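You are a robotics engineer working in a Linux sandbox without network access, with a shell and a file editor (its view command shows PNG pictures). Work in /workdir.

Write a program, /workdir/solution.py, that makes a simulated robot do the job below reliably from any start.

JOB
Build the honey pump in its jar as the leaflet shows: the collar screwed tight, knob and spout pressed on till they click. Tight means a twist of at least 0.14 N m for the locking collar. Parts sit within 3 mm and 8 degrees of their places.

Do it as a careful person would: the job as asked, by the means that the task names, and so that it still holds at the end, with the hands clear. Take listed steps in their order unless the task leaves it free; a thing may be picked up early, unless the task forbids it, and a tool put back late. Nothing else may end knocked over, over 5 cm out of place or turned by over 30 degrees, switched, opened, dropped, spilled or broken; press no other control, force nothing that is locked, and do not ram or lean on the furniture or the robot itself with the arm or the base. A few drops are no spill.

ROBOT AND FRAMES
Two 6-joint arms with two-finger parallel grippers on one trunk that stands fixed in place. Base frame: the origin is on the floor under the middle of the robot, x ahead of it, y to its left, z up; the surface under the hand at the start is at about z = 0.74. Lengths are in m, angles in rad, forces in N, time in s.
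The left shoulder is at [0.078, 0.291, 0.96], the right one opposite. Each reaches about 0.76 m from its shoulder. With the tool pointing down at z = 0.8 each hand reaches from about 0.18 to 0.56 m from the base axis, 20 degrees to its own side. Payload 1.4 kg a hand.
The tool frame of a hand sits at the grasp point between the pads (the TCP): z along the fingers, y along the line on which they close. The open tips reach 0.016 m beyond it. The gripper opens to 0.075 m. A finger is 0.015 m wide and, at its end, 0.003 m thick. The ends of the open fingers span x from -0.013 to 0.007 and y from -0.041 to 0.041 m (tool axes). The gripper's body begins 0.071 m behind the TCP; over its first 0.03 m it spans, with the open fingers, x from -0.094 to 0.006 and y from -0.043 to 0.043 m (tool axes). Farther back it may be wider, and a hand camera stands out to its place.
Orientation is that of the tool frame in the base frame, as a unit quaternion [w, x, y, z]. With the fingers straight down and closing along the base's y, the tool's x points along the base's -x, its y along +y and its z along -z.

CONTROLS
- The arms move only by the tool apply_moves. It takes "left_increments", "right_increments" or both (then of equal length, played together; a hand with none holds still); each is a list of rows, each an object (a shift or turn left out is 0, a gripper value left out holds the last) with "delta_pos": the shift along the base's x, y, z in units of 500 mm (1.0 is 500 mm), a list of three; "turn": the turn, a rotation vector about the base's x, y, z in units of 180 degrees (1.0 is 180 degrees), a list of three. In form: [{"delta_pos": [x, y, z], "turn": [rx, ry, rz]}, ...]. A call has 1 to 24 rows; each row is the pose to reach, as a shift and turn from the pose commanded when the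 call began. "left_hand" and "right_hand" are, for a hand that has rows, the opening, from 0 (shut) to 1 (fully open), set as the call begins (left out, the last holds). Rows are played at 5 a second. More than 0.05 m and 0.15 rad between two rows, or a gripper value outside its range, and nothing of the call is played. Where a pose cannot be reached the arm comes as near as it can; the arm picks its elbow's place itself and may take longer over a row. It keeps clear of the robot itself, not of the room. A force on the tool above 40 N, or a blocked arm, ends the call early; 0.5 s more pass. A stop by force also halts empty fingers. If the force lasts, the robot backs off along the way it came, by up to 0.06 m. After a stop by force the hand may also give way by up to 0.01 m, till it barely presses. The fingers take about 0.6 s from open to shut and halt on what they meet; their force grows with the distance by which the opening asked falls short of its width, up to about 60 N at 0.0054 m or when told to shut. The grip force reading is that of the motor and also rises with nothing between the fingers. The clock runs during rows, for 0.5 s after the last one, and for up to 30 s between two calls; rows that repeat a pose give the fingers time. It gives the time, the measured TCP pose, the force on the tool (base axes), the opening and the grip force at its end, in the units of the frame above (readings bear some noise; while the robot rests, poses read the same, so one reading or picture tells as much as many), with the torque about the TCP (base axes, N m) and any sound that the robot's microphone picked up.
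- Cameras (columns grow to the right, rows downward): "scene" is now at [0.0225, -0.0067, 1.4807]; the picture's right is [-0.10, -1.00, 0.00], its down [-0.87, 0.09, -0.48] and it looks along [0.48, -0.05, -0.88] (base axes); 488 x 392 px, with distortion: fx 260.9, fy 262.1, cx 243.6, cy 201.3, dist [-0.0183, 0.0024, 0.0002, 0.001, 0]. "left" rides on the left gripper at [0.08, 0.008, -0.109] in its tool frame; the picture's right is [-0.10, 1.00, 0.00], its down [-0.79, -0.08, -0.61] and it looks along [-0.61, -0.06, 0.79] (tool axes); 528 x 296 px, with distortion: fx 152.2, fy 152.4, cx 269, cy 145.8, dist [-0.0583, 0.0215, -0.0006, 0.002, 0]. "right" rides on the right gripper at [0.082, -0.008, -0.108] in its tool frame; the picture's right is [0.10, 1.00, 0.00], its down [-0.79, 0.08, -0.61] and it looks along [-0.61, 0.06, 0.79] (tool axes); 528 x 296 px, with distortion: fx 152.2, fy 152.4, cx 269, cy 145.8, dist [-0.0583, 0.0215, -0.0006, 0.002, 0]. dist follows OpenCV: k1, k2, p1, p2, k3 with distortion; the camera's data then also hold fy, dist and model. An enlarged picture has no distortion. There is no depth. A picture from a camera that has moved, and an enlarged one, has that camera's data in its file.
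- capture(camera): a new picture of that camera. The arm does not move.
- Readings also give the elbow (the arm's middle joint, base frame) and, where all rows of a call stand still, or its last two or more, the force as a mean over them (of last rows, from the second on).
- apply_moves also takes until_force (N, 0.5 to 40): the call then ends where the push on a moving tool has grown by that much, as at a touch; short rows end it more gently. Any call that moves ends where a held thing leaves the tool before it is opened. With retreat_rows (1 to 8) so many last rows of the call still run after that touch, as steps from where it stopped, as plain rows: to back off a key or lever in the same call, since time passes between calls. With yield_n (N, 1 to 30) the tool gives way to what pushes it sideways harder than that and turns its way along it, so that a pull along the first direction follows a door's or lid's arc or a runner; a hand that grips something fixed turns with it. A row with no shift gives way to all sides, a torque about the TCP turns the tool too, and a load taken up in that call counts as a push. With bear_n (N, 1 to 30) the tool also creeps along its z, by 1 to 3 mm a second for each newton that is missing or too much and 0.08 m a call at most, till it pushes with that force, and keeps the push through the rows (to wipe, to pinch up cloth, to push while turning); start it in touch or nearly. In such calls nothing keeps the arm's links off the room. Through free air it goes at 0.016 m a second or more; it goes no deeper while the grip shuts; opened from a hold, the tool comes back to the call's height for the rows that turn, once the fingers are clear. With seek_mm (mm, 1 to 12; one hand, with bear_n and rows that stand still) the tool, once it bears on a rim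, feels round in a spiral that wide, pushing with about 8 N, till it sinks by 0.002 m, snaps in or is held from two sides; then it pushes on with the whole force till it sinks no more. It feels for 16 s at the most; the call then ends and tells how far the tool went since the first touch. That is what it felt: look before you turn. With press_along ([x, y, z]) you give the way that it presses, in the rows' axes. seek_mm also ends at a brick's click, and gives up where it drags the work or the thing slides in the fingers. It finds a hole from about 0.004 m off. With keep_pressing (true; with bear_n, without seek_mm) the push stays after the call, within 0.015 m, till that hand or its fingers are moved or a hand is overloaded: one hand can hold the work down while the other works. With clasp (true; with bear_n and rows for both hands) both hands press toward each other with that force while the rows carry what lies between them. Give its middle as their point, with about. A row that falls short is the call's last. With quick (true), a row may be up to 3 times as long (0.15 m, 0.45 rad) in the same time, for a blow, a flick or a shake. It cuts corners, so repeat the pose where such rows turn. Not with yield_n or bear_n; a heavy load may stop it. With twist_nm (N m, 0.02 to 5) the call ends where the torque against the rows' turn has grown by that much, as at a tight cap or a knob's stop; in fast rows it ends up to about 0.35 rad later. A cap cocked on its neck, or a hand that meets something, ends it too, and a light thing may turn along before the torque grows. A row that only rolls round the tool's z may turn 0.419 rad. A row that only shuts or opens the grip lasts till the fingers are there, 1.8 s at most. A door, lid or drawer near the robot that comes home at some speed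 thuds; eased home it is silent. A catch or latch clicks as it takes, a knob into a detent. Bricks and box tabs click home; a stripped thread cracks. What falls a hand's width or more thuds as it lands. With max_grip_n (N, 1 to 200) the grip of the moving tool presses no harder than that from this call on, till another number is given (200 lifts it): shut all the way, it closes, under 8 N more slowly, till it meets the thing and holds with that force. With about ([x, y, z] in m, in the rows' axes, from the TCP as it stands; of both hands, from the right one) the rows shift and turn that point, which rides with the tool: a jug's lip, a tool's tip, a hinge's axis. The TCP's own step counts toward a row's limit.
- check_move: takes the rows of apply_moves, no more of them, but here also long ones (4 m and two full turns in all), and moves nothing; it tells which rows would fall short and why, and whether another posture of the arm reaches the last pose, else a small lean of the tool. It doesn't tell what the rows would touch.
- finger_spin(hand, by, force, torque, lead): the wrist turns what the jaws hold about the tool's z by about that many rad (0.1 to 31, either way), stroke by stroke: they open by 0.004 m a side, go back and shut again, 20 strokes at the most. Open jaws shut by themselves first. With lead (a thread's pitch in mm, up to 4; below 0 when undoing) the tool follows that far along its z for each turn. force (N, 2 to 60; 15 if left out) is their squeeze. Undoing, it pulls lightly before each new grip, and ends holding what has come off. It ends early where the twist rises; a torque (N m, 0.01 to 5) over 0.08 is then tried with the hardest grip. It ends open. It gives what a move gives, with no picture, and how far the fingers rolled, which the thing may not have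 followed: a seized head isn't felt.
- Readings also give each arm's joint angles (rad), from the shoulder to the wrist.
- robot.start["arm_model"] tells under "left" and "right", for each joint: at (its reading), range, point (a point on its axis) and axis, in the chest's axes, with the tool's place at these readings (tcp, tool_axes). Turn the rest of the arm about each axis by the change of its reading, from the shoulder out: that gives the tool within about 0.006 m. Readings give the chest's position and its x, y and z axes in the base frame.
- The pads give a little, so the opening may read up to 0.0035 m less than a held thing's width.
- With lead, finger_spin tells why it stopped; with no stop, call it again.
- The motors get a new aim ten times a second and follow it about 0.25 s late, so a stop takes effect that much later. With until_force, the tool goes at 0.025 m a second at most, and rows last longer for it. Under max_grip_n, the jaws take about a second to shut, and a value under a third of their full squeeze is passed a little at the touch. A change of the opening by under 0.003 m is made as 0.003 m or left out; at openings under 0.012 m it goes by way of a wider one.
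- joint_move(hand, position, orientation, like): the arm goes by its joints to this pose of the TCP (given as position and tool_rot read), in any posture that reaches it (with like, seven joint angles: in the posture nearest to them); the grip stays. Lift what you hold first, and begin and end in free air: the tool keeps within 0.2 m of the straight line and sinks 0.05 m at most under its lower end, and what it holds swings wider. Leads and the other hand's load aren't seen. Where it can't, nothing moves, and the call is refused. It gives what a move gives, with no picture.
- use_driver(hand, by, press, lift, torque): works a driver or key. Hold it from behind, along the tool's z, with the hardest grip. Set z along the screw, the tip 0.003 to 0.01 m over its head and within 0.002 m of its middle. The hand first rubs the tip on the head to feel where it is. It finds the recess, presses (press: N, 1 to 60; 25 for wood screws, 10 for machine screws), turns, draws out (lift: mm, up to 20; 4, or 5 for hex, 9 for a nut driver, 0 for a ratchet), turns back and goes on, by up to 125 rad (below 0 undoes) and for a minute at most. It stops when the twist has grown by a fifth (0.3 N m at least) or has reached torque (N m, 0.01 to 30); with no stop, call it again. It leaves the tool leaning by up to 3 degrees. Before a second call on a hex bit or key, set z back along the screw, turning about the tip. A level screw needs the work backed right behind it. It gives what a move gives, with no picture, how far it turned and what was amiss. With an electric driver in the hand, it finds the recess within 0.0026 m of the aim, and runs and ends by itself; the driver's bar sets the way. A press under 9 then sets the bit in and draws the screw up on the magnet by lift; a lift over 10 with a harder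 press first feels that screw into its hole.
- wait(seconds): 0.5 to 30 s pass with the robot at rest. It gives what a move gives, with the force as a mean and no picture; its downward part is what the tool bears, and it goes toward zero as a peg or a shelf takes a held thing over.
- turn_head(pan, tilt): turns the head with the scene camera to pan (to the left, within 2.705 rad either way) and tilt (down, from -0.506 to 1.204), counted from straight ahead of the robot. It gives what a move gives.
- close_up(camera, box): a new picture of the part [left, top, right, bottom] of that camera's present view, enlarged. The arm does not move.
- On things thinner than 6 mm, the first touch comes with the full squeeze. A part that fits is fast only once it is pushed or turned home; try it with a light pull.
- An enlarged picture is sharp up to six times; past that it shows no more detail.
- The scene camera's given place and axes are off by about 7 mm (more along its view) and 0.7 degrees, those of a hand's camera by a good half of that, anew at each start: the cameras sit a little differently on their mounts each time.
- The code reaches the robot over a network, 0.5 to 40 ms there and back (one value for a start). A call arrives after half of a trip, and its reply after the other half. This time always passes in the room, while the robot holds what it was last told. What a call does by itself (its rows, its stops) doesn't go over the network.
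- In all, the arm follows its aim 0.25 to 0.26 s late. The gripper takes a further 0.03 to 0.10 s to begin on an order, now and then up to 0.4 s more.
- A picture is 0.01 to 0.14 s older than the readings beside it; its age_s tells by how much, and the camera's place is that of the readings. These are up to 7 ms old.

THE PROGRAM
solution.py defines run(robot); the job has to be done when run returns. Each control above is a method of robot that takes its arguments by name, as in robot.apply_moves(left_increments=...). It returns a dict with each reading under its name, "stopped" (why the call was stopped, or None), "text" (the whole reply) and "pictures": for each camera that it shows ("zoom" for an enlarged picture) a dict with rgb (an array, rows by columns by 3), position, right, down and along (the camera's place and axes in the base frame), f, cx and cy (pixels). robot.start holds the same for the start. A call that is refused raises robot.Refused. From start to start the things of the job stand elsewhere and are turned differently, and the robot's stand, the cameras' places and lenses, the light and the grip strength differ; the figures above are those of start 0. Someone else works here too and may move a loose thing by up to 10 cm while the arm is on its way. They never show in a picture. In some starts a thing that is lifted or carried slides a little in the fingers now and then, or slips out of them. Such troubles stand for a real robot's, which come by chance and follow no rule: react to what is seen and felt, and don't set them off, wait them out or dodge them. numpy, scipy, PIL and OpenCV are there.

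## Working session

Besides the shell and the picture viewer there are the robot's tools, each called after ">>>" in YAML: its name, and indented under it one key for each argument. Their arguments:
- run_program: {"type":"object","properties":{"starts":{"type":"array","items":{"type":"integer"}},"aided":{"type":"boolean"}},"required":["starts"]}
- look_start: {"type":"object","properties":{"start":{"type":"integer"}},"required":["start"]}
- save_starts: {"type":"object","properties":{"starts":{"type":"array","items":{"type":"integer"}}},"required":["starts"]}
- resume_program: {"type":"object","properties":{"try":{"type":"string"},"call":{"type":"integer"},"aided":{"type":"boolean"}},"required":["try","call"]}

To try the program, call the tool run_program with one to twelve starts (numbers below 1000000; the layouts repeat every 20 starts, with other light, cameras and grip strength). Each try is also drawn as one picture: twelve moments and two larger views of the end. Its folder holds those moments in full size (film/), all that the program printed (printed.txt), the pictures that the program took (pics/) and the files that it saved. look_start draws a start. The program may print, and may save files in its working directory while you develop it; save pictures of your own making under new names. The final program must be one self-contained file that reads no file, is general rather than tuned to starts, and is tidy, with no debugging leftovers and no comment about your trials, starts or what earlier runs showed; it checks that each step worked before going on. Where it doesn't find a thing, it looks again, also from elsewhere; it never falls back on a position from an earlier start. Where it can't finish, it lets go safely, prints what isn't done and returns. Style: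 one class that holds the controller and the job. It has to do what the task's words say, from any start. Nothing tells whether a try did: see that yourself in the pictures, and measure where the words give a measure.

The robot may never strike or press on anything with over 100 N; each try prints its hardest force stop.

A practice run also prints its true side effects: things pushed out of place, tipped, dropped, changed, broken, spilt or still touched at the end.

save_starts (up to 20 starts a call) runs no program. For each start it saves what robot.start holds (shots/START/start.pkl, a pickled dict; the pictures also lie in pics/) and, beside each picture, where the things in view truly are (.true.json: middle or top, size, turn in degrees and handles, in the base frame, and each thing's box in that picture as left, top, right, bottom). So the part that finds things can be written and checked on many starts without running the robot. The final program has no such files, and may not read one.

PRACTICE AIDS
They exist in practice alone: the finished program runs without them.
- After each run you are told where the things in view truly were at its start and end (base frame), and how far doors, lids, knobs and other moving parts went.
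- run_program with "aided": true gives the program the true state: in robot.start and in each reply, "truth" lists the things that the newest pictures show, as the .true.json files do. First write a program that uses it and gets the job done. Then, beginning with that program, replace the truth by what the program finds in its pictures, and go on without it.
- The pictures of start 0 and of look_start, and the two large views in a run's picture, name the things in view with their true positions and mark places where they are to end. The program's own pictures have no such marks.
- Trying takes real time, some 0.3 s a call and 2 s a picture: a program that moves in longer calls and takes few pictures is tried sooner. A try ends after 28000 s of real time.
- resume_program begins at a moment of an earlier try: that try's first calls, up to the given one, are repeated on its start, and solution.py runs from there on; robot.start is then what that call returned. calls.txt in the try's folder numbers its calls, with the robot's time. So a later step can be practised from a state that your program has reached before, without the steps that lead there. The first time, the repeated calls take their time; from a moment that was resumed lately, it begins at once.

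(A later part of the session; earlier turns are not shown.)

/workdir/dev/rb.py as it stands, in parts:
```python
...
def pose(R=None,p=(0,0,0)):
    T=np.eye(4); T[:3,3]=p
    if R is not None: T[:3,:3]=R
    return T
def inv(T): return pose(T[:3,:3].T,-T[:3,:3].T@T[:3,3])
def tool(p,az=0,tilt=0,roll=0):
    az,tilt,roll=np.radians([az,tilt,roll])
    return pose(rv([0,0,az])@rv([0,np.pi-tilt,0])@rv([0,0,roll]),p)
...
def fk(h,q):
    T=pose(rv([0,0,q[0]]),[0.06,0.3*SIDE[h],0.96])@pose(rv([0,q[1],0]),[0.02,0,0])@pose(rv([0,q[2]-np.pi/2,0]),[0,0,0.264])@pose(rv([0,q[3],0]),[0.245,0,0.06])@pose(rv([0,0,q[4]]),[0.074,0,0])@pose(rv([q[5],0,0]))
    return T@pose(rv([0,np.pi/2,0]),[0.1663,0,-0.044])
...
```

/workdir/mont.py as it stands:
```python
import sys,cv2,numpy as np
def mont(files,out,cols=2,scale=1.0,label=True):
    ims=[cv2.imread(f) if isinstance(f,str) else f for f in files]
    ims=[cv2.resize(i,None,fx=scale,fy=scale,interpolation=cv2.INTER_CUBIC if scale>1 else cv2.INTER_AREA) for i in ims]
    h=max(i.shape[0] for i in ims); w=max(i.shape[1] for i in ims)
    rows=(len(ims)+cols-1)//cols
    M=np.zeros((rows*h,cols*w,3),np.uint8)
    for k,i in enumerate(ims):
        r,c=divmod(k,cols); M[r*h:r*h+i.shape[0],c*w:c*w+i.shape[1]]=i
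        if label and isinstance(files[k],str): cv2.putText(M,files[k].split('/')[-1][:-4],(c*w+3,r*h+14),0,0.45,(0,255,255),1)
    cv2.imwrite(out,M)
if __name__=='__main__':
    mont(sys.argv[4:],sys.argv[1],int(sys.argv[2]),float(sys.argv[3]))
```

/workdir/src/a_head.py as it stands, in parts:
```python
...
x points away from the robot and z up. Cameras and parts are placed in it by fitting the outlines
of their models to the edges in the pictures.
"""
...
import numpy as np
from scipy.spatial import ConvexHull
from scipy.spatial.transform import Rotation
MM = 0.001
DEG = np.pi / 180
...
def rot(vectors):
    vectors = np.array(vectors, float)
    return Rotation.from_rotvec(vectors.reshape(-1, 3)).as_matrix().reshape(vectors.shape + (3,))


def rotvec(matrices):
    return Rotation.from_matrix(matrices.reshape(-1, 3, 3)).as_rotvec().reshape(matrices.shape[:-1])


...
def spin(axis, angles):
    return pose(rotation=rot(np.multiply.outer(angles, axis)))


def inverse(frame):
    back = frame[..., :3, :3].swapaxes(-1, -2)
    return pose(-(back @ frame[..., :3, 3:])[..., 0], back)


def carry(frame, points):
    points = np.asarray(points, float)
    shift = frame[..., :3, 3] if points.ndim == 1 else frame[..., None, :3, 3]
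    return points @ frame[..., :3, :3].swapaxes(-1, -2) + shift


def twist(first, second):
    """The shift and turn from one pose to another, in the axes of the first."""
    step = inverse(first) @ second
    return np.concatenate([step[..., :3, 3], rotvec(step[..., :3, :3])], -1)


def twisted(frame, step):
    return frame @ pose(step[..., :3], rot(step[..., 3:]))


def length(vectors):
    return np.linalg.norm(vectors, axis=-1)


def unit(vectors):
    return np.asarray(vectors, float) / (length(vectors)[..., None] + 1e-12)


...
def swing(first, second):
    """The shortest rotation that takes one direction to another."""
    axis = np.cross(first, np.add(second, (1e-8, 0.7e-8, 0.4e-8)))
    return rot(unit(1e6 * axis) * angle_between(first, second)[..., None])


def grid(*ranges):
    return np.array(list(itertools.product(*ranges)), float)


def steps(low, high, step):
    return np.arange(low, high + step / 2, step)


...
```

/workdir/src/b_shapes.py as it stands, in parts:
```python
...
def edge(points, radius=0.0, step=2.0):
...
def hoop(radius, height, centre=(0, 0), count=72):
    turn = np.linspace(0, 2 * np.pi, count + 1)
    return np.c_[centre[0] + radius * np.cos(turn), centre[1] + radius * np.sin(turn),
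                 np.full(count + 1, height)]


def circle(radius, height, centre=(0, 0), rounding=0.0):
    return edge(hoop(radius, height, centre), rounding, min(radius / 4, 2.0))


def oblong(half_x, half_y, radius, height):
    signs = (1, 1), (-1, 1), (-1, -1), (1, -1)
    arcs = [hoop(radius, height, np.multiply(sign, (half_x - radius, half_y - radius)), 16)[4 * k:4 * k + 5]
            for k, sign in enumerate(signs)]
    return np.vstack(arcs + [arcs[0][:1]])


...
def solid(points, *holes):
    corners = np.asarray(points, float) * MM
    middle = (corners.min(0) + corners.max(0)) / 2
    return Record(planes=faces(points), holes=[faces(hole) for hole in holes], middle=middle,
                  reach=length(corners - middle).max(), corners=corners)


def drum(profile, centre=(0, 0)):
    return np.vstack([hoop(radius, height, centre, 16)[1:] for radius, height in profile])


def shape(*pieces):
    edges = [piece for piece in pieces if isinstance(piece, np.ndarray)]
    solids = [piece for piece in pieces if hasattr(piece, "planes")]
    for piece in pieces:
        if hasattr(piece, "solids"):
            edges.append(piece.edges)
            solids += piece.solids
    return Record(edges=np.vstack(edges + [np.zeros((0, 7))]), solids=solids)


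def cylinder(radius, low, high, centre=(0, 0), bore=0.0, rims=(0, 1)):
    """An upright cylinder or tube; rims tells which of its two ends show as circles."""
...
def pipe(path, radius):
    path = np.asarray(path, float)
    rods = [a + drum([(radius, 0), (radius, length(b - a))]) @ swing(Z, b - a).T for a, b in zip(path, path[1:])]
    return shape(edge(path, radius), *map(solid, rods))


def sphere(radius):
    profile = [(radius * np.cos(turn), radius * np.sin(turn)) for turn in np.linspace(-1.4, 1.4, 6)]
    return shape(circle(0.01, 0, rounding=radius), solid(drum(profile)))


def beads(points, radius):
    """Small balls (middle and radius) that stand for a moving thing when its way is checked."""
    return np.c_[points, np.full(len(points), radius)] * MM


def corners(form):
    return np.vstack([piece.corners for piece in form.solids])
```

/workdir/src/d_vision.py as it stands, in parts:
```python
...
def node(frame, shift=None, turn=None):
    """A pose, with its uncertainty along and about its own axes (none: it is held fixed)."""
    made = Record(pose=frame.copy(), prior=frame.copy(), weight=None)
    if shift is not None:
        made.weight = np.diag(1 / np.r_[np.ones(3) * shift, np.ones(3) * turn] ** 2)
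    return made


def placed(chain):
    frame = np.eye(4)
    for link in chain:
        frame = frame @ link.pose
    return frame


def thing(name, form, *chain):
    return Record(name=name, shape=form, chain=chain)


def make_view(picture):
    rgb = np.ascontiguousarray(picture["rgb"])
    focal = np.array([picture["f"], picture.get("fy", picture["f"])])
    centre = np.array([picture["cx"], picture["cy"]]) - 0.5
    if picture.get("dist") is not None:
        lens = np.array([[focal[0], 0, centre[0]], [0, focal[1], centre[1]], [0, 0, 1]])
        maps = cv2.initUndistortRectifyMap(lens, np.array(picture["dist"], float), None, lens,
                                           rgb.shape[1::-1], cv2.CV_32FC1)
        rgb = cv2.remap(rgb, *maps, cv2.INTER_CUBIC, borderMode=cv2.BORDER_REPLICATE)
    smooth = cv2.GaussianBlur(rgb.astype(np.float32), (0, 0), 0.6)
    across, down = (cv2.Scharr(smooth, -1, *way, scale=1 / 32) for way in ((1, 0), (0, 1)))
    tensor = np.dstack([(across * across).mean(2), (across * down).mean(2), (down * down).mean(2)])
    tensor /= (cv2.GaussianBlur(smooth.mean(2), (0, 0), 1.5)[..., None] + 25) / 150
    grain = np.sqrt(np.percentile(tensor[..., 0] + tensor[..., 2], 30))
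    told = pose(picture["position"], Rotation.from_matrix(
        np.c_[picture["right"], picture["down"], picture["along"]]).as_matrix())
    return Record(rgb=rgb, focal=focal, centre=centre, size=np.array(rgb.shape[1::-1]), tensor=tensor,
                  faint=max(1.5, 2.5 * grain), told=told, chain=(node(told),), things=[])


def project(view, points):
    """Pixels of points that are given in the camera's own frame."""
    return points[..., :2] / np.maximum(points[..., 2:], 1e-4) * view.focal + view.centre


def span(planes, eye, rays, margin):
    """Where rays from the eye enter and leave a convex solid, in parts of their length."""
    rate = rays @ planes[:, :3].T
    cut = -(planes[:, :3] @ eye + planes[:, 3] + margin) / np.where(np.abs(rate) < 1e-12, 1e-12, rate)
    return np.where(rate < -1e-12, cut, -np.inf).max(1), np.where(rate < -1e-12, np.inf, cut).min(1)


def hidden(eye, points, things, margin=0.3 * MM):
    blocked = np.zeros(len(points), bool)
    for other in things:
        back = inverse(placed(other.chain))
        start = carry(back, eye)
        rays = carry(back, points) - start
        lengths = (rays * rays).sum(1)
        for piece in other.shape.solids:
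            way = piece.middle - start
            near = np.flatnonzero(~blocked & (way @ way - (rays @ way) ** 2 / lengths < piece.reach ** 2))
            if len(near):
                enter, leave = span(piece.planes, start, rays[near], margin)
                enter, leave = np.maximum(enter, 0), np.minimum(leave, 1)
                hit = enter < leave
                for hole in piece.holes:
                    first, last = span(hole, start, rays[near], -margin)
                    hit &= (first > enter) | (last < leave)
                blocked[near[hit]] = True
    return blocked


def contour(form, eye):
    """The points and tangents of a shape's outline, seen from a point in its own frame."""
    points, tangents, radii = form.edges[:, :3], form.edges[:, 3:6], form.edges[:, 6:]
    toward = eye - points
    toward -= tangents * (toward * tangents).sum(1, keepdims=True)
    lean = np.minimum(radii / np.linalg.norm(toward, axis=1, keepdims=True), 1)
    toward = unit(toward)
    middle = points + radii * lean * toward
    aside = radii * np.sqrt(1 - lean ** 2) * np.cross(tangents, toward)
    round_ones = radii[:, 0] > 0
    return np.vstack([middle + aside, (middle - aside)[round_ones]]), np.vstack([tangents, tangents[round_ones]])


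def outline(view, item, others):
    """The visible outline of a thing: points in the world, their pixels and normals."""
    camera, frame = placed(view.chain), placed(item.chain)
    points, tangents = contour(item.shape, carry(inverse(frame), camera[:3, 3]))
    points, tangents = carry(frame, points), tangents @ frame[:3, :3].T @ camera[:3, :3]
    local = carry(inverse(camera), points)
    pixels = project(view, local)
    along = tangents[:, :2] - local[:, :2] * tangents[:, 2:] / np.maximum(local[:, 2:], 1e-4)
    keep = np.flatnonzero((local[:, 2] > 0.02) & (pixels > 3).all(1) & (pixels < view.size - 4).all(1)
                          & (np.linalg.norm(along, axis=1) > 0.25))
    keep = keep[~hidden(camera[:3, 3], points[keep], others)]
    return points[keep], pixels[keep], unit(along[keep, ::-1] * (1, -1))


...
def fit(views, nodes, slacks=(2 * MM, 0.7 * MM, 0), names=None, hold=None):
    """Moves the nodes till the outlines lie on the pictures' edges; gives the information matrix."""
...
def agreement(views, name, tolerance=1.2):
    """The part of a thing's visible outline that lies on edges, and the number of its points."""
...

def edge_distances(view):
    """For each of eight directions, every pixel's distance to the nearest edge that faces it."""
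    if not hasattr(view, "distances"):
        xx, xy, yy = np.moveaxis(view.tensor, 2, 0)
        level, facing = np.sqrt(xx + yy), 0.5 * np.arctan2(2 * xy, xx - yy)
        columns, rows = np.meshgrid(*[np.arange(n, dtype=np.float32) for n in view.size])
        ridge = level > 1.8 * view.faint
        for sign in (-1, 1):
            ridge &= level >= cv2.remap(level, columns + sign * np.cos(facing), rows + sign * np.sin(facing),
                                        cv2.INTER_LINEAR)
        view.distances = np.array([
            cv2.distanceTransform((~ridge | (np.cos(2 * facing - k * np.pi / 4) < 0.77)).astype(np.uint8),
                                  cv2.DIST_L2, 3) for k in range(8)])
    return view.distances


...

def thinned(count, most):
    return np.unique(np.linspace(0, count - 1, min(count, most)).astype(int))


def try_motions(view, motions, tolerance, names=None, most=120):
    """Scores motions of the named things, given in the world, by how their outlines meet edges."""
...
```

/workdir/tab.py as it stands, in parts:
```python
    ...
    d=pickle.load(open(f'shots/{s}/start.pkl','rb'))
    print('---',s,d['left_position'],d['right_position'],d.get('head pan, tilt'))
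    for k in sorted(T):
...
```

```bash
cd /workdir && cat > src/c_parts.py <<'E'


# ---------------------------------------------------------------- the kit

BARREL, OUTLET = (0, 20), (0, -26)
BOARD_X, BOARD_Y, BOARD_THICK, TABLE_HEIGHT = (-170, 110), (-270, 270), 14, 0.74
TEES = (-125, 115), (-125, 205)
JAR_FLOOR, JAR_TOP, LID_THICK = 4, 90, 3.6

BOARD = box(BOARD_X, BOARD_Y, (-BOARD_THICK, 0), 6, foot=False)
STANDS = shape(
    cylinder(16.7, 0, 13.8, (-50, 205), 12.4), cylinder(6.7, 0, 13.7, (-50, 125)),
    cylinder(13.8, 0, 16.4, (-80, -216), 8.9), box((-134.5, -123), (-223.8, -208.2), (0, 46.8), foot=False),
    *[cylinder(7.3, 0, 7, tee, rims=(0,)) for tee in TEES],
    *[box(xs, ys, (0, 16.3), foot=False) for xs in ((-56, -24), (24, 56)) for ys in ((-82, -76), (76, 82))],
    *[solid(grid(xs, ys, (0, 16))) for xs in ((-56, -49), (49, 56)) for ys in ((-76, -51), (51, 76))])
JAR = shape(
    edge(oblong(46, 72.7, 5, JAR_TOP + 0.2), 0, 3), edge(oblong(48, 75, 6, JAR_TOP - 0.3), 0, 3),
    edge([(-48, y, z) for y, z in ((50, 35.2), (50, 68.4), (-50, 68.4), (-50, 35.2), (50, 35.2))], 0, 3),
    *[edge([(x, y, 18), (x, y, 88)], 6, 3) for x, y in grid((-42, 42), (-69, 69))],
    solid(np.vstack([oblong(48, 75, 6, z) for z in (0, JAR_TOP)]), np.vstack([oblong(46, 73, 4, z) for z in (4, 99)])))
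TABLE = shape(solid(grid((-235, 450), (-900, 330), (-60, -BOARD_THICK))))
# Room that the hands leave alone, for what stands beside and behind the board.
KEEP_OUT = shape(solid(np.vstack([oblong(100, 90, 60, -14), oblong(85, 75, 60, 70), oblong(50, 40, 39, 130)])
                       + (-15, -420, 0)),
                 solid(grid((-200, 150), (-900, -530), (-14, 50))),
                 solid([(x, y, z) for x, z in ((185, -14), (400, -14), (270, 265), (320, 265)) for y in (-170, 215)]))


def body_shape():
    return shape(box((-19, 19), (-41, 41), (0, 7.6)), cylinder(15.8, 7.6, 82, BARREL, 11.9, ()),
                 cylinder(19.2, 82, 85.6, BARREL), cylinder(15.8, 85.6, 112, BARREL, 11.9, (1,)),
                 circle(15.8, 7.6, BARREL), cylinder(12.25, 7.6, 103.7, OUTLET, 9.1))


def lid_shape():
    holes = (16.9, BARREL), (13.35, OUTLET)
    return shape(box((-48, 48), (-75, 75), (0, LID_THICK), 3, [drum([(r, -1), (r, 5)], at) for r, at in holes]),
                 *[circle(r, z, at) for r, at in holes for z in (0, LID_THICK)],
                 box((33.5, 43), (-24.4, 24.4), (LID_THICK, 28)))


def knob_shape():
    dome = [(5.5 + 13.6 * np.cos(turn), 10.2 + 13.6 * np.sin(turn)) for turn in np.linspace(0, 1.57, 5)]
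    return shape(edge([(0, 0, 0), (0, 0, 10.2)], 19), circle(19, 0), circle(5, 0),
                 circle(5.5, 10.2, rounding=13.6), solid(drum([(19, 0)] + dome), drum([(5, -1), (5, 12)])))


def spout_shape():
    bend = [(-11.6 * (1 - np.cos(turn)), 0, 24.1 + 11.6 * np.sin(turn)) for turn in np.linspace(0, np.pi / 2, 4)]
    path = np.array([(0, 0, 13.4), *bend, (-65.8, 0, 35.7), (-78.5, 0, 18.3)])
    mouth = hoop(5.3, 0) @ swing(Z, path[-1] - path[-2]).T + path[-1]
    return shape(cylinder(8.35, -14.5, 0, rims=()), circle(7.1, -16), cylinder(12.5, 0, 13.4),
                 pipe(path, 5.3), edge(mouth, 0, 1.5))


SHAPES = {
    "body": body_shape(),
    "ball": sphere(8),
    "spring": shape(edge([(0, 0, 0), (0, 0, 55)], 11), *[circle(r, z) for r in (11, 9) for z in (0, 55)],
                    solid(drum([(10.5, 0), (10.5, 55)]), drum([(9, -1), (9, 56)]))),
    "plunger": shape(cylinder(11.25, 0, 13), cylinder(4.85, 13, 83.4, rims=(1,)), circle(3.7, 85),
                     solid(drum([(4.85, 83.4), (3.7, 85)]))),
    "lid": lid_shape(),
    "collar": shape(cylinder(21.15, 0, 23, bore=16.5, rims=(0,)), cylinder(21.15, 23, 26, bore=5.6, rims=(1,))),
    "ring": cylinder(11.8, 0, 11, bore=5.5),
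    "knob": knob_shape(),
    "spout": spout_shape(),
}
E
cat > src/e_arm.py <<'E'


# ---------------------------------------------------------------- the arms

SIDES = {"left": 1, "right": -1}
JOINT_AXES = np.array([Z, Y, Y, Y, Z, X])
JOINT_SEATS = pose(MM * np.array([(0, 0, 0), (20, 0, 0), (0, 0, 264), (245, 0, 60), (74, 0, 0), (0, 0, 0)]))
JOINT_SEATS[2] = JOINT_SEATS[2] @ spin(Y, -np.pi / 2)
TOOL_SEAT = pose((0.1663, 0, -0.044), rot(Y * np.pi / 2))
JOINT_LOW = np.array([-2.0, -1.5, 0.45, -1.51, -1.51, -2.04])
JOINT_HIGH = np.array([2.0, 2.0, 2.9, 1.51, 1.51, 2.04])
LINK_MASSES = (1, (0, 0, 0.13), 1.4), (2, (0.13, 0, 0.05), 1.0), (3, (0.06, 0, 0.02), 0.45), (5, (0.057, 0, 0), 1.0)
STIFFNESS = np.array([80, 80, 80, 12, 12, 12])
FRICTION_LAG = np.array([5, 16, 12, 12, 9, 8]) * 1e-3
BACKLASH = 0.002
FULL_OPENING = 0.075
TRUNK = shape(solid(grid((-60, 162), (-412, 412), (835, 895))), solid(drum([(30, 890), (30, 1500)], (-35, 0))))

# What the readings don't tell of an arm, in rows of six: the place of its foot, the seat of its tool,
# and for each joint its zero, its give under load, its backlash and what is left over.
FLAW_MEAN = np.array([[0] * 6] * 3 + [[0, 0, 0, 0.007, 0.007, 0], [BACKLASH] * 6, [0] * 6]).ravel()
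FLAW_SPREAD = np.array([[0.02, 0.02, 0.008, 0.015, 0.015, 0.03], [0.001] * 3 + [0.007] * 3, [0.028] * 6,
                        [1e-4, 0.001, 0.001, 0.004, 0.006, 0.001], [0.0007] * 6,
                        [0.001, 0.001, 0.001, 0.002, 0.002, 0.002]]).ravel()


def links(angles):
    """The frames of the six joints and of the tool, from the arm's foot."""
    frames = [np.eye(4)]
    for k in range(6):
        frames.append(frames[-1] @ JOINT_SEATS[k] @ spin(JOINT_AXES[k], angles[..., k]))
    return np.stack(frames[1:] + [frames[-1] @ TOOL_SEAT], -3)


def tool_at(angles):
    return links(angles)[..., 6, :, :]


def joint_angles(tools):
    """The joint angles that bring the tool to these poses; out of reach, the elbow is left straight."""
    wrist = carry(tools, (-0.044, 0, -0.1663))
    heading = np.arctan2(wrist[..., 1], wrist[..., 0])
    axes = rot(np.multiply.outer(-heading, Z)) @ tools[..., :3, :3]
    pitch = (np.arctan2(-axes[..., 2, 2], axes[..., 0, 2]) + np.pi / 2) % (2 * np.pi) - np.pi / 2
    yaw = np.arcsin(np.clip(axes[..., 1, 2], -1, 1))
    roll = np.arctan2(np.sin(pitch) * axes[..., 0, 1] + np.cos(pitch) * axes[..., 2, 1],
                      (axes[..., 1, 1] + 1e-12) / np.maximum(np.cos(yaw), 1e-6))
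    out = length(wrist[..., :2]) - 0.02 - 0.074 * np.cos(pitch)
    up = wrist[..., 2] + 0.074 * np.sin(pitch)
    upper, fore = 0.264, np.hypot(0.245, 0.06)
    bend = np.arccos(np.clip((out ** 2 + up ** 2 - upper ** 2 - fore ** 2) / (2 * upper * fore), -1, 1))
    shoulder = np.arctan2(out, up) - np.arctan2(fore * np.sin(bend), upper + fore * np.cos(bend))
    elbow = bend + np.arctan2(0.06, 0.245)
    return np.stack([heading, shoulder, elbow, pitch - shoulder - elbow + np.pi / 2, yaw, roll], -1)


def leeway(angles):
    """How far the nearest joint is from the end of its range."""
    return np.minimum(angles - JOINT_LOW, JOINT_HIGH - angles).min(-1)


def levers(frames, point):
    """How a point moves with each joint."""
    axes = np.einsum("kij,kj->ki", frames[:6, :3, :3], JOINT_AXES)
    return np.cross(axes, point - frames[:6, :3, 3])


def joint_errors(arm, angles, flaws):
    frames = links(angles)
    load = sum(-9.81 * mass * levers(frames, carry(frames[k], at))[:, 2] * (np.arange(6) <= k)
               for k, at, mass in LINK_MASSES)
    flank = np.clip(arm.flank + load / 0.04, -1, 1)
    return np.einsum("...kj,kj->...j", flaws[..., 2:, :], [np.ones(6), load, flank, np.ones(6)])


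def true_links(arm, angles, flaws=None):
    """Where the links truly are, in the kit's frame, when the motors read these angles."""
    flaws = arm.flaws if flaws is None else flaws
    flaws = flaws.reshape(flaws.shape[:-1] + (6, 6))
    errors = joint_errors(arm, angles if angles.ndim == 1 else angles[len(angles) // 2], flaws)
    frames = twisted(arm.foot, flaws[..., :1, :]) @ links(angles + errors)
    frames[..., 6, :, :] = twisted(frames[..., 6, :, :], flaws[..., 1, :])
    return frames


def motor_angles(arm, tools):
    """The readings at which the tool truly has these poses; exact for one, near enough for a stack."""
    flaws = arm.flaws.reshape(6, 6)
    true = joint_angles(inverse(twisted(arm.foot, flaws[0])) @ tools @ inverse(twisted(np.eye(4), flaws[1])))
    angles = true - joint_errors(arm, arm.angles, flaws)
    for _ in range(2 * (tools.ndim == 2)):
        angles = true - joint_errors(arm, angles, flaws)
    return angles


def tool_doubt(arm):
    """The tool's pose as reckoned, its slopes against the arm's flaws, and its covariance."""
    tools = true_links(arm, arm.angles, arm.flaws + 1e-5 * np.eye(37, 36, -1))[:, 6]
    slopes = twist(tools[0], tools[1:]).T / 1e-5
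    return tools[0], slopes, slopes @ arm.doubt @ slopes.T


def learn_flaws(arm, seen, information):
    """A Kalman update of the arm's flaws from a fit that placed the tool."""
    reckoned, slopes, doubt = tool_doubt(arm)
    gain = arm.doubt @ slopes.T @ np.linalg.inv(doubt)
    arm.flaws = arm.flaws + gain @ twist(reckoned, seen)
    arm.doubt = arm.doubt - gain @ (doubt - np.linalg.inv(np.linalg.inv(doubt) + information)) @ gain.T


def note_travel(arm, angles):
    """Takes in a new reading: backlash changes sides, and what was only locally true fades."""
    travel, arm.angles = angles - arm.angles, angles
    arm.flank = np.clip(arm.flank - travel / BACKLASH, -1, 1)
    kept = np.r_[np.ones(30), np.exp(-np.abs(travel) / 0.2 - 0.02)]
    arm.flaws = arm.flaws * kept
    arm.doubt = arm.doubt * np.outer(kept, kept) + np.diag((1 - kept ** 2) * FLAW_SPREAD ** 2)


def tool_pose(position, heading, tilt, roll=0.0):
    """A tool that leans from straight down toward a heading."""
    return pose(position) @ spin(Z, heading) @ spin(Y, np.pi - tilt) @ spin(Z, roll)


# A finger, level by level from its tip: z, x of the near and of the far edge, and thickness.
FINGER = np.array([(16, 5.4, -3, 3), (8, 6.2, -12.3, 3.9), (-14, 8.3, -26.7, 6.4), (-26, 9.4, -34.5, 10),
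                   (-40, 10.8, -43.6, 14.4), (-56, 12.3, -56, 19), (-71, 12.3, -80, 20)])


def finger_shape(side):
    levels = [[(x, side * y, z) for y in (0, thick) for x in (near, far)] for z, near, far, thick in FINGER]
    inner_near, inner_far, outer_near, _ = np.swapaxes(levels, 0, 1)
    lines = inner_near[:6], inner_far[:5], outer_near[:6], [outer_near[0], inner_near[0], inner_far[0]]
    return shape(*[edge(line, 0, 1.5) for line in lines], *[solid(a + b) for a, b in zip(levels, levels[1:])])


def finger_beads(side):
    rows = []
    for z, count in (14.2, 2), (9, 3), (2, 4), (-6, 4), (-14, 4), (-24, 4), (-36, 4), (-50, 4), (-62, 5):
        near, far, thick = (np.interp(-z, -FINGER[:, 0], column) for column in FINGER.T[1:])
        across = np.linspace(near - thick / 2, far + thick / 2, count)
        rows.append(beads(grid(across, [side * thick / 2], [z]), thick / 2))
    return np.vstack(rows)


FINGER_SHAPES = {side: finger_shape(side) for side in (-1, 1)}
FINGER_BEADS = {side: finger_beads(side) for side in (-1, 1)}
PALM = shape(solid(grid((-92, 12), (-46, 46), (-84, -58))), solid(grid((-100, -70), (-16, 16), (-116, -84))),
             solid(drum([(31, -84), (31, -175)], (-44, 0))), solid(grid((-20, 80), (-12, 12), (-128, -112))),
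             solid(grid((70, 104), (-22, 22), (-136, -104))))
PALM_BEADS = np.vstack([beads(grid((-1, -22, -43, -64, -84), (-36, -12, 12, 36), [-71]), 13),
                        beads(grid([-44], [0], (-108, -140, -170)), 33), beads([(-86, 0, -100)], 20),
                        beads(grid((0, 22, 44, 66), [0], [-120]), 10), beads(grid([87], (-6, 6), [-119]), 18)])
LIMBS = {1: ([(0, 0, 0), (0, 0, 264)], 42), 2: ([(0, 0, 0), (50, 0, 58), (245, 0, 60)], 38),
         3: ([(74, 0, -30), (74, 0, 100)], 42)}
LIMB_SHAPES = {k: shape(*pipe(path, radius).solids) for k, (path, radius) in LIMBS.items()}
LIMB_BEADS = {k: edge(path, radius, 45)[:, (0, 1, 2, 6)] for k, (path, radius) in LIMBS.items()}


def hand_beads(opening):
    return np.vstack([FINGER_BEADS[side] + (0, side * opening / 2, 0, 0) for side in (-1, 1)] + [PALM_BEADS])
E
python3 - <<'E'
import re
s=open('/workdir/src/d_vision.py').read()
s=s.replace("np.linalg.norm(toward, axis=1, keepdims=True)","length(toward)[:, None]").replace("np.linalg.norm(along, axis=1)","length(along)")
s=s.replace('''def thinned(count, most):
    return np.unique(np.linspace(0, count - 1, min(count, most)).astype(int))


''','')
open('/workdir/src/d_vision.py','w').write(s)
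E
cat > build.py <<'E'
import glob,sys
src=''.join(open(f).read() for f in sorted(glob.glob('/workdir/src/*.py')))
open('/workdir/dev/core.py','w').write(src)
if len(sys.argv)>1 and sys.argv[1]=='final': open('/workdir/solution.py','w').write(src)
print(src.count('\n'),'lines; longest',max(map(len,src.split('\n'))))
E
python3 build.py; cat > /tmp/v.py <<'E'
import sys,time; sys.path.insert(0,'/workdir/dev')
t=time.time()
from core import *
import rb
print(time.time()-t)
q=np.random.uniform(JOINT_LOW,JOINT_HIGH,(5000,6)); q[:,1]=np.random.uniform(-.3,1.3,5000); q[:,2]=np.random.uniform(.5,2,5000)
T=tool_at(q); t=time.time(); q2=joint_angles(T); print(time.time()-t,np.percentile(np.abs(q-q2).max(1),[50,90,99,100]))
print(np.abs(pose((.06,.3,.96))@T[0]-rb.fk('left',q[0])).max())
E
python3 /tmp/v.py
```

```text
641 lines; longest 119
0.3065643310546875
0.0015752315521240234 [0.     0.     6.2832 6.2832]
2.220446049250313e-16
```

```bash
cd /workdir && python3 - <<'E'
s=open('/workdir/src/b_shapes.py').read()
s=s.replace('''    return Record(edges=np.vstack(edges + [np.zeros((0, 7))]), solids=solids)
''','''    return Record(edges=np.vstack(edges + [np.zeros((0, 7))]), solids=solids,
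                  corners=np.vstack([piece.corners for piece in solids]))
''')
s=s.replace('''

def corners(form):
    return np.vstack([piece.corners for piece in form.solids])
''','')
open('/workdir/src/b_shapes.py','w').write(s)
s=open('/workdir/src/d_vision.py').read()
s+='''

def clearance(frames, balls, things, enough=30 * MM):
    """For each frame: the least gap between the beads that it carries and the things."""
    points = carry(frames, balls[:, :3]).reshape(-1, 3)
    radii = np.resize(balls[:, 3], len(points))
    gaps = np.full(len(points), enough)
    for item in things:
        frame = placed(item.chain)
        extent, near = carry(frame, item.shape.corners), np.arange(len(points))
        for k in 2, 1, 0:
            beyond = np.abs(points[near, k] - (extent[:, k].min() + extent[:, k].max()) / 2) - np.ptp(extent[:, k]) / 2
            near = near[beyond < radii[near] + enough]
        local = carry(inverse(frame), points[near])
        for piece in item.shape.solids:
            close = length(local - piece.middle) < piece.reach + radii[near] + enough
            spots, chosen = np.c_[local[close], np.ones(close.sum())], near[close]
            gap = (spots @ piece.planes.T).max(1)
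            for hole in piece.holes:
                gap = np.maximum(gap, -(spots @ hole.T).max(1))
            gaps[chosen] = np.minimum(gaps[chosen], gap - radii[chosen])
    return gaps.reshape(frames.shape[:-2] + (len(balls),)).min(-1)


def colours(view, points):
    """The picture's colours at points in the world (black outside of it)."""
    pixels = project(view, carry(inverse(placed(view.chain)), points.reshape(-1, 3))).astype(np.float32)
    return cv2.remap(view.rgb, pixels.reshape(len(points), -1, 2), None, cv2.INTER_LINEAR).reshape(points.shape)


def board_guesses(view):
    """Poses of the kit, in the frame of the view, at which the board covers the most blue."""
    cell, height = 5 * MM, TABLE_HEIGHT + BOARD_THICK * MM
    xs, ys = steps(-0.1, 1.1, cell), steps(-0.8, 0.8, cell)
    red, green, blue = colours(view, grid(xs, ys, [height]).reshape(len(xs), len(ys), 3)).astype(np.float32).T
    bluish = (((blue - red) > 0.12 * (red + green + blue + 30)) & (blue > green)).T.astype(np.float32) - 0.25
    offsets = grid(steps(-0.34, 0.34, cell), steps(-0.34, 0.34, cell), [0])
    found = []
    for yaw in steps(-45, 45, 3) * DEG:
        x, y, _ = (offsets @ rot(yaw * Z)).T / MM
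        inside = (x > BOARD_X[0]) & (x < BOARD_X[1]) & (y > BOARD_Y[0]) & (y < BOARD_Y[1])
        cover = cv2.filter2D(bluish, -1, inside.reshape(137, 137).astype(np.float32) / inside.sum())
        row, column = np.unravel_index(cover.argmax(), cover.shape)
        found.append((cover.max(), pose((xs[row], ys[column], height), rot(yaw * Z))))
    return [frame for cover, frame in sorted(found, key=lambda item: -item[0])[:3] if cover > 0.1]


def lock_on(views, link, motions, slack):
    """Places a camera's node from afar: tries its motions, and refines the best few by the kit's edges."""
    start, best = link.pose, (-1.0, link.pose)
    scores = sum(try_motions(view, start @ inverse(start @ motions), 2.5, LANDMARKS) for view in views)
    for k in np.argsort(-scores)[:4]:
        link.pose = start @ motions[k]
        fit(views, [link], slack * np.array([1, 0.6, 0.35, 0.2, 0]), LANDMARKS)
        best = max(best, (kit_agreement(views), link.pose), key=lambda item: item[0])
    link.pose = best[1]
    return best[0]


def kit_agreement(views):
    return np.mean([agreement(views, name)[0] for name in LANDMARKS])
'''
open('/workdir/src/d_vision.py','w').write(s)
s=open('/workdir/src/c_parts.py').read()
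s=s.replace('''# Room that''','''LANDMARKS = "board", "stands", "jar"
# Room that''')
open('/workdir/src/c_parts.py','w').write(s)
E
cat > src/g_control.py <<'E'


# ---------------------------------------------------------------- the controller and the job

class HoneyPump:
    """Drives the robot through the leaflet. A step that can't be done raises RuntimeError."""

    def __init__(self, robot):
        self.robot = robot
        self.reply = robot.start
        self.arms = [self.make_arm(name, side) for name, side in SIDES.items()]
        self.scene = Record(name="scene", lens=robot.start["pictures"]["scene"], chain=None)
        self.fixtures = []
        self.parts = []

    def make_arm(self, name, side):
        lens, shoulder = self.reply["pictures"][name], pose((0.06, 0.3 * side, 0.96))
        told = self.told_tool(name)
        arm = Record(name=name, side=side, lens=lens, shoulder=shoulder, foot=shoulder, flaws=FLAW_MEAN,
                     doubt=np.diag(FLAW_SPREAD ** 2), flank=np.zeros(6), lag=FRICTION_LAG.copy(), part=None,
                     angles=joint_angles(inverse(shoulder) @ told), width=FULL_OPENING, placed=False,
                     mount=node(inverse(told) @ told_camera(lens), 4 * MM, 0.1 * DEG))
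        arm.aim, arm.rest = arm.angles, joint_angles(tool_pose((0.19, 0.2 * side, 0.07), 0.8 * side, 0.15))
        self.renew(arm)
        return arm

    # ---- readings

    def told_tool(self, name):
        turn = Rotation.from_quat(np.roll(self.reply[name + "_tool_rot"], -1))
        return pose(self.reply[name + "_position"], turn.as_matrix())

    def take(self, reply):
        self.reply = reply
        for arm in self.arms:
            angles = joint_angles(inverse(arm.shoulder) @ self.told_tool(arm.name))
            moved = length(tool_at(angles)[:3, 3] - tool_at(arm.angles)[:3, 3]) > 0.15 * MM
            width, arm.width = arm.width, reply[arm.name + "_width"]
            if moved or abs(width - arm.width) > 0.15 * MM or np.abs(angles - arm.angles).max() > 0.004:
                note_travel(arm, angles)
                self.renew(arm)

    def renew(self, arm):
        """Gives the arm new nodes for where it is now; earlier views keep the ones that they saw."""
        tool, _, doubt = tool_doubt(arm)
        arm.tool = node(tool)
        arm.tool.weight = np.linalg.inv(doubt)
        arm.chain = arm.tool, arm.mount
        frames = true_links(arm, arm.angles)
        arm.things = [thing(arm.name + " finger", FINGER_SHAPES[side], arm.tool, node(pose(side * arm.width / 2 * Y)))
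                      for side in (-1, 1)]
        arm.things += [thing("palm", PALM, arm.tool)]
        arm.things += [thing("limb", form, node(frames[k])) for k, form in LIMB_SHAPES.items()]

    def other(self, arm):
        return self.arms[arm is self.arms[0]]

    def standing(self, *left_out):
        """The fixtures, and the parts that are known to lie or sit somewhere."""
        return self.fixtures + [thing(part.name, part.shape, *part.chain) for part in self.parts
                                if len(part.chain) == 1 and not any(part is item for item in left_out)]

    def carried(self, arm):
        return arm.things + [thing(part.name, part.shape, arm.tool, part.chain[1]) for part in [arm.part] if part]

    # ---- moving

    def send(self, arm, aims, **options):
        """Plays joint aims as rows; tells whether all of them were played."""
        for first in range(0, len(aims), 24):
            start, tools = tool_at(arm.aim), tool_at(np.array(aims[first:first + 24]))
            rows = [{"delta_pos": ((tool - start)[:3, 3] / 0.5).tolist(),
                     "turn": (rotvec(tool[:3, :3] @ start[:3, :3].T) / np.pi).tolist()} for tool in tools]
            self.take(self.robot.apply_moves(**{arm.name + "_increments": rows}, **options))
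            arm.aim = aims[first:first + 24][-1]
            if self.reply["stopped"] or "out of reach" in self.reply["text"]:
                self.jump(arm, arm.angles)
                return False
        return True

    def jump(self, arm, angles):
        """A move by absolute pose, after which the robot's aim is known again."""
        angles = np.clip(angles, JOINT_LOW, JOINT_HIGH)
        tool, side = arm.shoulder @ tool_at(angles), arm.side
        turn = np.roll(Rotation.from_matrix(tool[:3, :3]).as_quat(), 1)
        like = [-side * angles[0], angles[1], 0.0, angles[2], angles[3], np.pi / 2 + side * angles[4], -side * angles[5]]
        self.take(self.robot.joint_move(hand=arm.name, position=tool[:3, 3].tolist(), orientation=turn.tolist(),
                                        like=list(map(float, like))))
        arm.aim = angles

    def drive(self, arm, route, pace=1.0, push=0.0, **options):
        """Follows joint angles, with each joint's aim led by what its friction holds back."""
        aims, here, lead = [arm.aim], arm.angles, arm.aim - arm.angles - push
        for there in route:
            way = np.sign(there - here) * (np.abs(there - here) > 6e-4)
            turned = np.abs(way) * (way * lead < 0.6 * arm.lag) > 0
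            lead = np.where(turned, 0.75 * way * arm.lag, np.clip(lead, -1.6 * arm.lag, 1.6 * arm.lag))
            if turned.any():
                aims += row_aims(aims[-1], here + lead + push, 1.0)
            aims += row_aims(aims[-1], there + lead + push, pace)
            here = there
        return self.send(arm, aims[1:], **options)

    def settle(self, arm, tool, within=0.5 * MM, push=0.0):
        """Corrects the aim till the tool rests at a pose."""
        for _ in range(6):
            miss = twist(arm.tool.pose, tool)
            if length(miss[:3]) < within and length(miss[3:]) < within / 0.07:
                break
            self.drive(arm, [motor_angles(arm, tool)], 0.3, push)

    def glide(self, arm, tool, pace=0.4, **options):
        """Moves the tool along a straight line."""
        start = arm.tool.pose
        count = 1 + int(length(twist(start, tool) * (1, 1, 1, 0.1, 0.1, 0.1)) / (12 * MM))
        return self.drive(arm, [motor_angles(arm, between(start, tool, k / count)) for k in range(1, count + 1)],
                          pace, **options)

    def gaps(self, arm, postures, things):
        """The room that the arm and its load have in each of these postures."""
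        frames = true_links(arm, postures)
        gaps = [clearance(frames[:, k], balls, things) for k, balls in LIMB_BEADS.items()]
        gaps.append(clearance(frames[:, 6], hand_beads(arm.width), things))
        if arm.part:
            gaps.append(clearance(frames[:, 6] @ arm.part.chain[1].pose, arm.part.beads, things))
        return np.min(gaps, 0)

    def find_route(self, arm, goal):
        """The shortest way through free air over a few postures of raised arm, or None."""
        things = self.standing() + self.carried(self.other(arm))
        ends = np.array([arm.angles, goal])
        lifts = [end + (0, -up, out, (up - out) * keep, 0, 0) for end in (*ends, ends.mean(0))
                 for up, out in ((0.12, 0), (0.3, 0), (0.3, -0.25), (0.5, 0.3), (0.7, 0.2)) for keep in (0, 1)]
        stops = np.clip(np.vstack([ends, arm.rest, lifts]), JOINT_LOW, JOINT_HIGH)
        stops[:2] = ends
        tips = tool_at(stops)[:, :3, 3]
        room = self.gaps(arm, ends, things) - 1.5 * MM
        costs = length((stops[:, None] - stops) * (1, 1, 0.7, 0.4, 0.3, 0.2)) + 0.1
        checked = {}
        while True:
            total, before = dijkstra(costs, indices=0, return_predecessors=True)
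            if not np.isfinite(total[1]):
                return None
            order = [1]
            while order[0]:
                order.insert(0, before[order[0]])
            for a, b in zip(order, order[1:]):
                if (a, b) not in checked:
                    postures = np.linspace(stops[a], stops[b], 3 + int(costs[a, b] / 0.025))
                    from_ends = length(tool_at(postures)[:, None, :3, 3] - tips[:2])
                    needed = np.minimum((room + 0.15 * from_ends).min(1), 22 * MM)
                    checked[a, b] = (self.gaps(arm, postures, things) > needed).all()
                if not checked[a, b]:
                    costs[a, b] = np.inf
                    break
            else:
                return stops[order[1:]]

    def travel(self, arm, goal):
        """Takes the arm to joint angles through free air; the other arm makes way if it has to."""
        route = self.find_route(arm, goal)
        if route is None:
            self.park(self.other(arm))
            route = self.find_route(arm, goal)
        if route is None or not self.drive(arm, route, 0.7 if arm.part else 1.0):
            raise RuntimeError(f"the {arm.name} arm did not get through")

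    def park(self, arm):
        if np.abs(arm.angles - arm.rest).max() > 0.1:
            route = self.find_route(arm, arm.rest)
            if route is not None:
                self.drive(arm, route)

    def set_fingers(self, arm, opening, force=200):
        self.send(arm, [arm.aim], **{arm.name + "_hand": float(np.clip(opening / FULL_OPENING, 0, 1))},
                  max_grip_n=force)
E
cat > src/h_look.py <<'E'

    # ---- looking

    def snap(self, camera, around=None, radius=0.0):
        """A picture of a camera: the whole of it, or the enlarged surroundings of a point."""
        if around is None:
            picture = self.robot.capture(camera=camera.name)["pictures"][camera.name]
        else:
            box = zoom_box(camera.lens, carry(inverse(placed(camera.chain)), around), radius)
            picture = self.robot.close_up(camera=camera.name, box=box)["pictures"]["zoom"]
        view = make_view(picture)
        view.camera, view.chain = camera, camera.chain or view.chain
        view.things = self.standing() + self.carried(self.arms[0]) + self.carried(self.arms[1])
        return view

    def find_kit(self):
        """Finds the board and the jar with the scene camera, and sets everything in their frame."""
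        for arm in self.arms:
            self.jump(arm, arm.rest)
        for gaze in None, (0.0, 0.95), (0.6, 0.95), (-0.6, 0.95):
            if gaze and "head pan, tilt" in self.reply:
                self.take(self.robot.turn_head(pan=gaze[0], tilt=gaze[1]))
            self.scene.chain = None
            view = self.snap(self.scene)
            for guess in board_guesses(view):
                self.set_kit(guess, view)
                motions = pose(grid(*[steps(-24, 24, 4) * MM] * 2, [0])) @ spin(Z, steps(-3, 3, 1) * DEG)[:, None]
                camera = self.scene.chain[0]
                lock_on([view], camera, inverse(camera.pose) @ motions.reshape(-1, 4, 4) @ camera.pose, 10 * MM)
                views = self.scene_views()
                fit(views, [camera], np.array([5, 3, 2, 1, 0, 0]) * MM, LANDMARKS)
                if kit_agreement(views) > 0.4:
                    return views
        raise RuntimeError("the board with the jar was not found")

    def set_kit(self, kit, view):
        self.fixtures = [thing(name, form, node(np.eye(4))) for name, form in
                         (("board", BOARD), ("stands", STANDS), ("jar", JAR), ("table", TABLE), ("room", KEEP_OUT))]
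        self.fixtures.append(thing("trunk", TRUNK, node(inverse(kit))))
        for arm in self.arms:
            arm.foot = inverse(kit) @ arm.shoulder
            self.renew(arm)
        view.chain = self.scene.chain = node(inverse(kit) @ view.told, 30 * MM, 2 * DEG),
        view.things = self.fixtures + self.arms[0].things + self.arms[1].things

    def scene_views(self):
        return [self.snap(self.scene, (x, y, 0.02), 0.16) for x, y in grid((-0.11, 0.08), (-0.16, 0.16))]

    def place_hand(self, arm, view):
        """Places a hand by a whole picture of its camera; the first time, also the camera on the hand."""
        if not arm.placed:
            shifts = pose(grid(*[steps(-10, 10, 1) * MM] * 3))
            tool, fingers = arm.tool.pose, [arm.name + " finger"]
            views = [view, self.snap(arm, carry(tool, -0.012 * Z), 0.035)]
            scores = sum(try_motions(each, tool @ shifts @ inverse(tool), 2.0, fingers) for each in views)
            arm.mount.pose = inverse(shifts[scores.argmax()]) @ arm.mount.prior
            fit(views, [arm.mount], np.array([2, 1, 0.5, 0]) * MM, fingers)
            turns = pose(rotation=rot(grid(*[steps(-12, 12, 1) * DEG] * 2, steps(-7.5, 7.5, 2.5) * DEG)))
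            motions = pose(np.outer((-0.015, 0, 0.015), Z))[:, None] @ turns
            eye = pose(arm.mount.pose[:3, 3])
            arm.placed = lock_on([view], arm.tool, eye @ motions.reshape(-1, 4, 4) @ inverse(eye), 10 * MM) > 0.35
            if not arm.placed:
                raise RuntimeError(f"the {arm.name} camera did not make out the kit")
        doubt = np.sqrt(np.diag(np.linalg.inv(arm.tool.weight)))
        slack = np.clip(2 * length(doubt[:3]) + 0.4 * length(doubt[3:]), 2 * MM, 10 * MM)
        return fit([view], [arm.tool], slack * np.array([1, 0.6, 0.3, 0]), LANDMARKS)

    def look(self, arm, around, radius):
        """A whole and an enlarged picture of a hand's camera, with the hand placed by them."""
        views = [self.snap(arm)]
        self.place_hand(arm, views[0])
        views.append(self.snap(arm, around, radius))
        self.learn(arm, fit(views, [arm.tool], (1.5 * MM, 0.7 * MM, 0), LANDMARKS))
        return views

    def learn(self, arm, information):
        floor = np.diag(np.repeat([0.25 * MM, 0.06 * DEG], 3) ** 2)
        learn_flaws(arm, arm.tool.pose, np.linalg.inv(np.linalg.inv(information + np.eye(6)) + floor))
        arm.tool.prior, arm.tool.weight = arm.tool.pose, np.linalg.inv(tool_doubt(arm)[2])

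    def go_to_watch(self, arm, target, distances, worth, things=()):
        """Aims a hand's camera at a target from the free place whose line of sight is worth most."""
        heading, slope, distance, roll = grid(steps(-165, 180, 15) * DEG, steps(0, 70, 10) * DEG, distances,
                                              steps(-90, 90, 30) * DEG).T
        sights = tool_pose(target, heading, slope, roll) @ pose(-np.outer(distance, Z))
        tools = sights @ spin(Y, 20 * DEG) @ pose(-arm.mount.pose[:3, 3])
        postures = motor_angles(arm, tools)
        scores = worth(sights[:, :3, 3], roll) - 0.03 * length(postures - arm.angles)
        usable = np.flatnonzero((leeway(postures) > 0.05) & (tools[:, 2, 3] > 0.12) & np.isfinite(scores))
        things = self.standing() + self.carried(self.other(arm)) + list(things)
        for batch in np.array_split(usable[np.argsort(-scores[usable])], 1 + len(usable) // 40):
            batch = batch[~hidden(np.asarray(target), sights[batch, :3, 3], things, start=30 * MM)]
            for k in batch[self.gaps(arm, postures[batch], things) > 28 * MM] if len(batch) else ():
                route = self.find_route(arm, postures[k])
                if route is not None:
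                    return self.drive(arm, route)
        return False

    def hand_views(self, arm, around, radius=0.12):
        """Views of a place from as straight above as the arm gets."""
        def worth(eyes, roll):
            return unit(eyes - around)[:, 2] - 1.5 * length(eyes - around) - 0.1 * np.abs(roll)
        return self.look(arm, around, radius) if self.go_to_watch(arm, around, (0.34, 0.39, 0.45), worth) else []
E
python3 - <<'E'
s=open('/workdir/src/a_head.py').read()
s=s.replace("from scipy.spatial import","from scipy.sparse.csgraph import dijkstra\nfrom scipy.spatial import")
s=s.replace('''def length(vectors):''','''def between(first, second, share):
    return twisted(first, share * twist(first, second))


def length(vectors):''')
open('/workdir/src/a_head.py','w').write(s)
s=open('/workdir/src/d_vision.py').read()
s=s.replace('''def make_view(picture):''','''def told_camera(picture):
    axes = np.c_[picture["right"], picture["down"], picture["along"]]
    return pose(picture["position"], Rotation.from_matrix(axes).as_matrix())


def zoom_box(lens, point, radius):
    """The box of a camera's picture that holds a ball, which is given in the camera's frame."""
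    size = np.array(lens["rgb"].shape[1::-1])
    depth = max(point[2], 0.05)
    slope = np.clip(point[:2] / depth, -1.8, 1.8)
    bulge = np.polyval([lens["dist"][1], lens["dist"][0], 1], slope @ slope) if "dist" in lens else 1
    half = size * np.clip(lens["f"] * radius * length(point) / depth ** 2 / size[1], 1 / 12, 1 / 2)
    middle = np.clip(lens["f"] * bulge * slope + (lens["cx"], lens["cy"]), half, size - half)
    return np.r_[middle - half, middle + half].round().astype(int).tolist()


def make_view(picture):''')
s=s.replace('''    told = pose(picture["position"], Rotation.from_matrix(
        np.c_[picture["right"], picture["down"], picture["along"]]).as_matrix())
''','''    told = told_camera(picture)
''')
s=s.replace('''def hidden(eye, points, things, margin=0.3 * MM):
    blocked''','''def hidden(eye, points, things, margin=0.3 * MM, start=0.0):
    """Which points the things hide from the eye; the first stretch of each ray may be left out."""
    blocked''')
s=s.replace('''        start = carry(back, eye)
        rays = carry(back, points) - start
''','''        origin = carry(back, eye)
        rays = carry(back, points) - origin
''').replace("way = piece.middle - start","way = piece.middle - origin").replace("span(piece.planes, start,","span(piece.planes, origin,").replace("span(hole, start,","span(hole, origin,")
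s=s.replace("np.maximum(enter, 0), np.minimum(leave, 1)","np.maximum(enter, start / np.sqrt(lengths[near])), np.minimum(leave, 1)")
open('/workdir/src/d_vision.py','w').write(s)
s=open('/workdir/src/e_arm.py').read()
s=s.replace('''def tool_pose(''','''def row_aims(start, end, pace):
    """Joint aims from one to another, no farther apart than a row may be."""
    tools = tool_at(np.linspace(start, end, 9))
    hops = twist(tools[:-1], tools[1:])
    count = 8 * max(length(hops[:, :3]).max() / 0.04, length(hops[:, 3:]).max() / 0.13, np.abs(end - start).max() / 1.2)
    return list(np.linspace(start, end, 2 + int(count / pace))[1:])


def tool_pose(''')
s=s.replace("np.pi - tilt) @","np.pi - np.asarray(tilt)) @")
open('/workdir/src/e_arm.py','w').write(s)
E
cat > dev/kit.py <<'E'
"""dev helpers: drawing, logging, truth"""
import sys,time,pickle,os,json,glob,traceback
sys.path.insert(0,'/workdir'); sys.path.insert(0,'/workdir/dev')
import core
from core import *
from mont import mont
np.set_printoptions(precision=4,suppress=True,linewidth=170)
def draw(view,scale=2,names=None,rad=0.7,text=''):
    im=cv2.resize(view.rgb[:,:,::-1],None,fx=scale,fy=scale,interpolation=cv2.INTER_CUBIC)
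    for it in view.things:
        if not len(it.shape.edges) or (names and it.name not in names): continue
        _,px,n=outline(view,it,view.things)
        for p in (px+0.5)*scale-0.5: cv2.circle(im,(int(p[0]*16),int(p[1]*16)),int(16*rad),(255,0,255) if it.name in LANDMARKS else (0,255,255) if 'finger' in it.name else (0,255,0),-1,cv2.LINE_AA,4)
    if text: cv2.putText(im,text,(3,16),0,.55,(0,0,0),3); cv2.putText(im,text,(3,16),0,.55,(0,255,255),1)
    return im
def mm(t): return np.r_[t[...,:3]*1000,t[...,3:]/DEG].round(1)
class Spy:
    """counts and times the robot's calls"""
    def __init__(s,robot): s.r=robot; s.start=robot.start; s.Refused=robot.Refused; s.n=0; s.t={}; s.truth={}
    def __getattr__(s,name):
        f=getattr(s.r,name)
        def call(**kw):
            t=time.time(); r=f(**kw); s.n+=1; e=s.t.setdefault(name,[0,0]); e[0]+=1; e[1]=round(e[1]+time.time()-t,1)
            for k in r.get('truth') or []: s.truth[k['name'].split()[-1]]=k
            s.now=r.get('time_s',0)
            return r
        return call
def truth_of(layout):
    f=f'/tmp/truth{layout}.pkl'
    if not os.path.exists(f):
        T={}
        for g in glob.glob('/workdir/shots/*/pics/*.true.json'):
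            if int(g.split('/')[3])%20==layout:
                for t in json.load(open(g))['things']: T.setdefault(t['name'].split()[-1],t)
        pickle.dump(T,open(f,'wb'))
    return pickle.load(open(f,'rb'))
def slim(v): return Record(**{k:x for k,x in v.__dict__.items() if k not in('tensor','distances','camera')},cam=v.camera.name)
E
cat > solution.py <<'E'
import sys; sys.path.insert(0,'/workdir/dev')
from kit import *
def run(robot):
    t0=time.time(); spy=Spy(robot); J=HoneyPump(spy); log=[]; pics=[]
    mv=core.make_view
    def mk(p):
        v=mv(p); v.picture=p; return v
    core.make_view=mk
    send=J.send
    def sendlog(arm,aims,**kw):
        a=arm.angles; ok=send(arm,aims,**kw); log.append((arm.name,a,np.array(aims),arm.angles,ok)); return ok
    J.send=sendlog
    try:
        V=J.find_kit(); print('kit',kit_agreement(V),inverse(J.fixtures[-1].chain[0].pose)[:3,3],time.time()-t0)
        for arm in J.arms:
            for x in(-.12,.08):
                f=arm.flaws.copy()
                vs=J.hand_views(arm,np.array([x,.16*arm.side,.02])); V+=vs
                print(arm.name,'agree %.2f'%kit_agreement(vs),'eye',placed(arm.chain)[:3,3],'corr',mm(twist(true_links(arm,arm.angles,f)[6],arm.tool.pose)),'mount',mm(twist(arm.mount.prior,arm.mount.pose))[:3],time.time()-t0)
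            T=arm.tool.pose.copy()
            for d in np.array([(0,0,-10),(1.5,0,0),(0,-2,0),(-1,1,-1),(0,0,10)])*MM:
                T=pose(d)@T; n=spy.n; J.glide(arm,T); e0=mm(twist(arm.tool.pose,T)); J.settle(arm,T); print('  settle',spy.n-n,e0,mm(twist(arm.tool.pose,T)))
            J.park(arm)
        mont([draw(v,1.2,rad=.6) for v in V],'views.png',3,1)
        pickle.dump(dict(views=[slim(v) for v in V],log=log,arms=J.arms,fixtures=J.fixtures),open('survey.pkl','wb'))
    except Exception: traceback.print_exc(file=sys.stdout)
    print(spy.t,time.time()-t0)
E
python3 build.py
```

```text
1008 lines; longest 121
```

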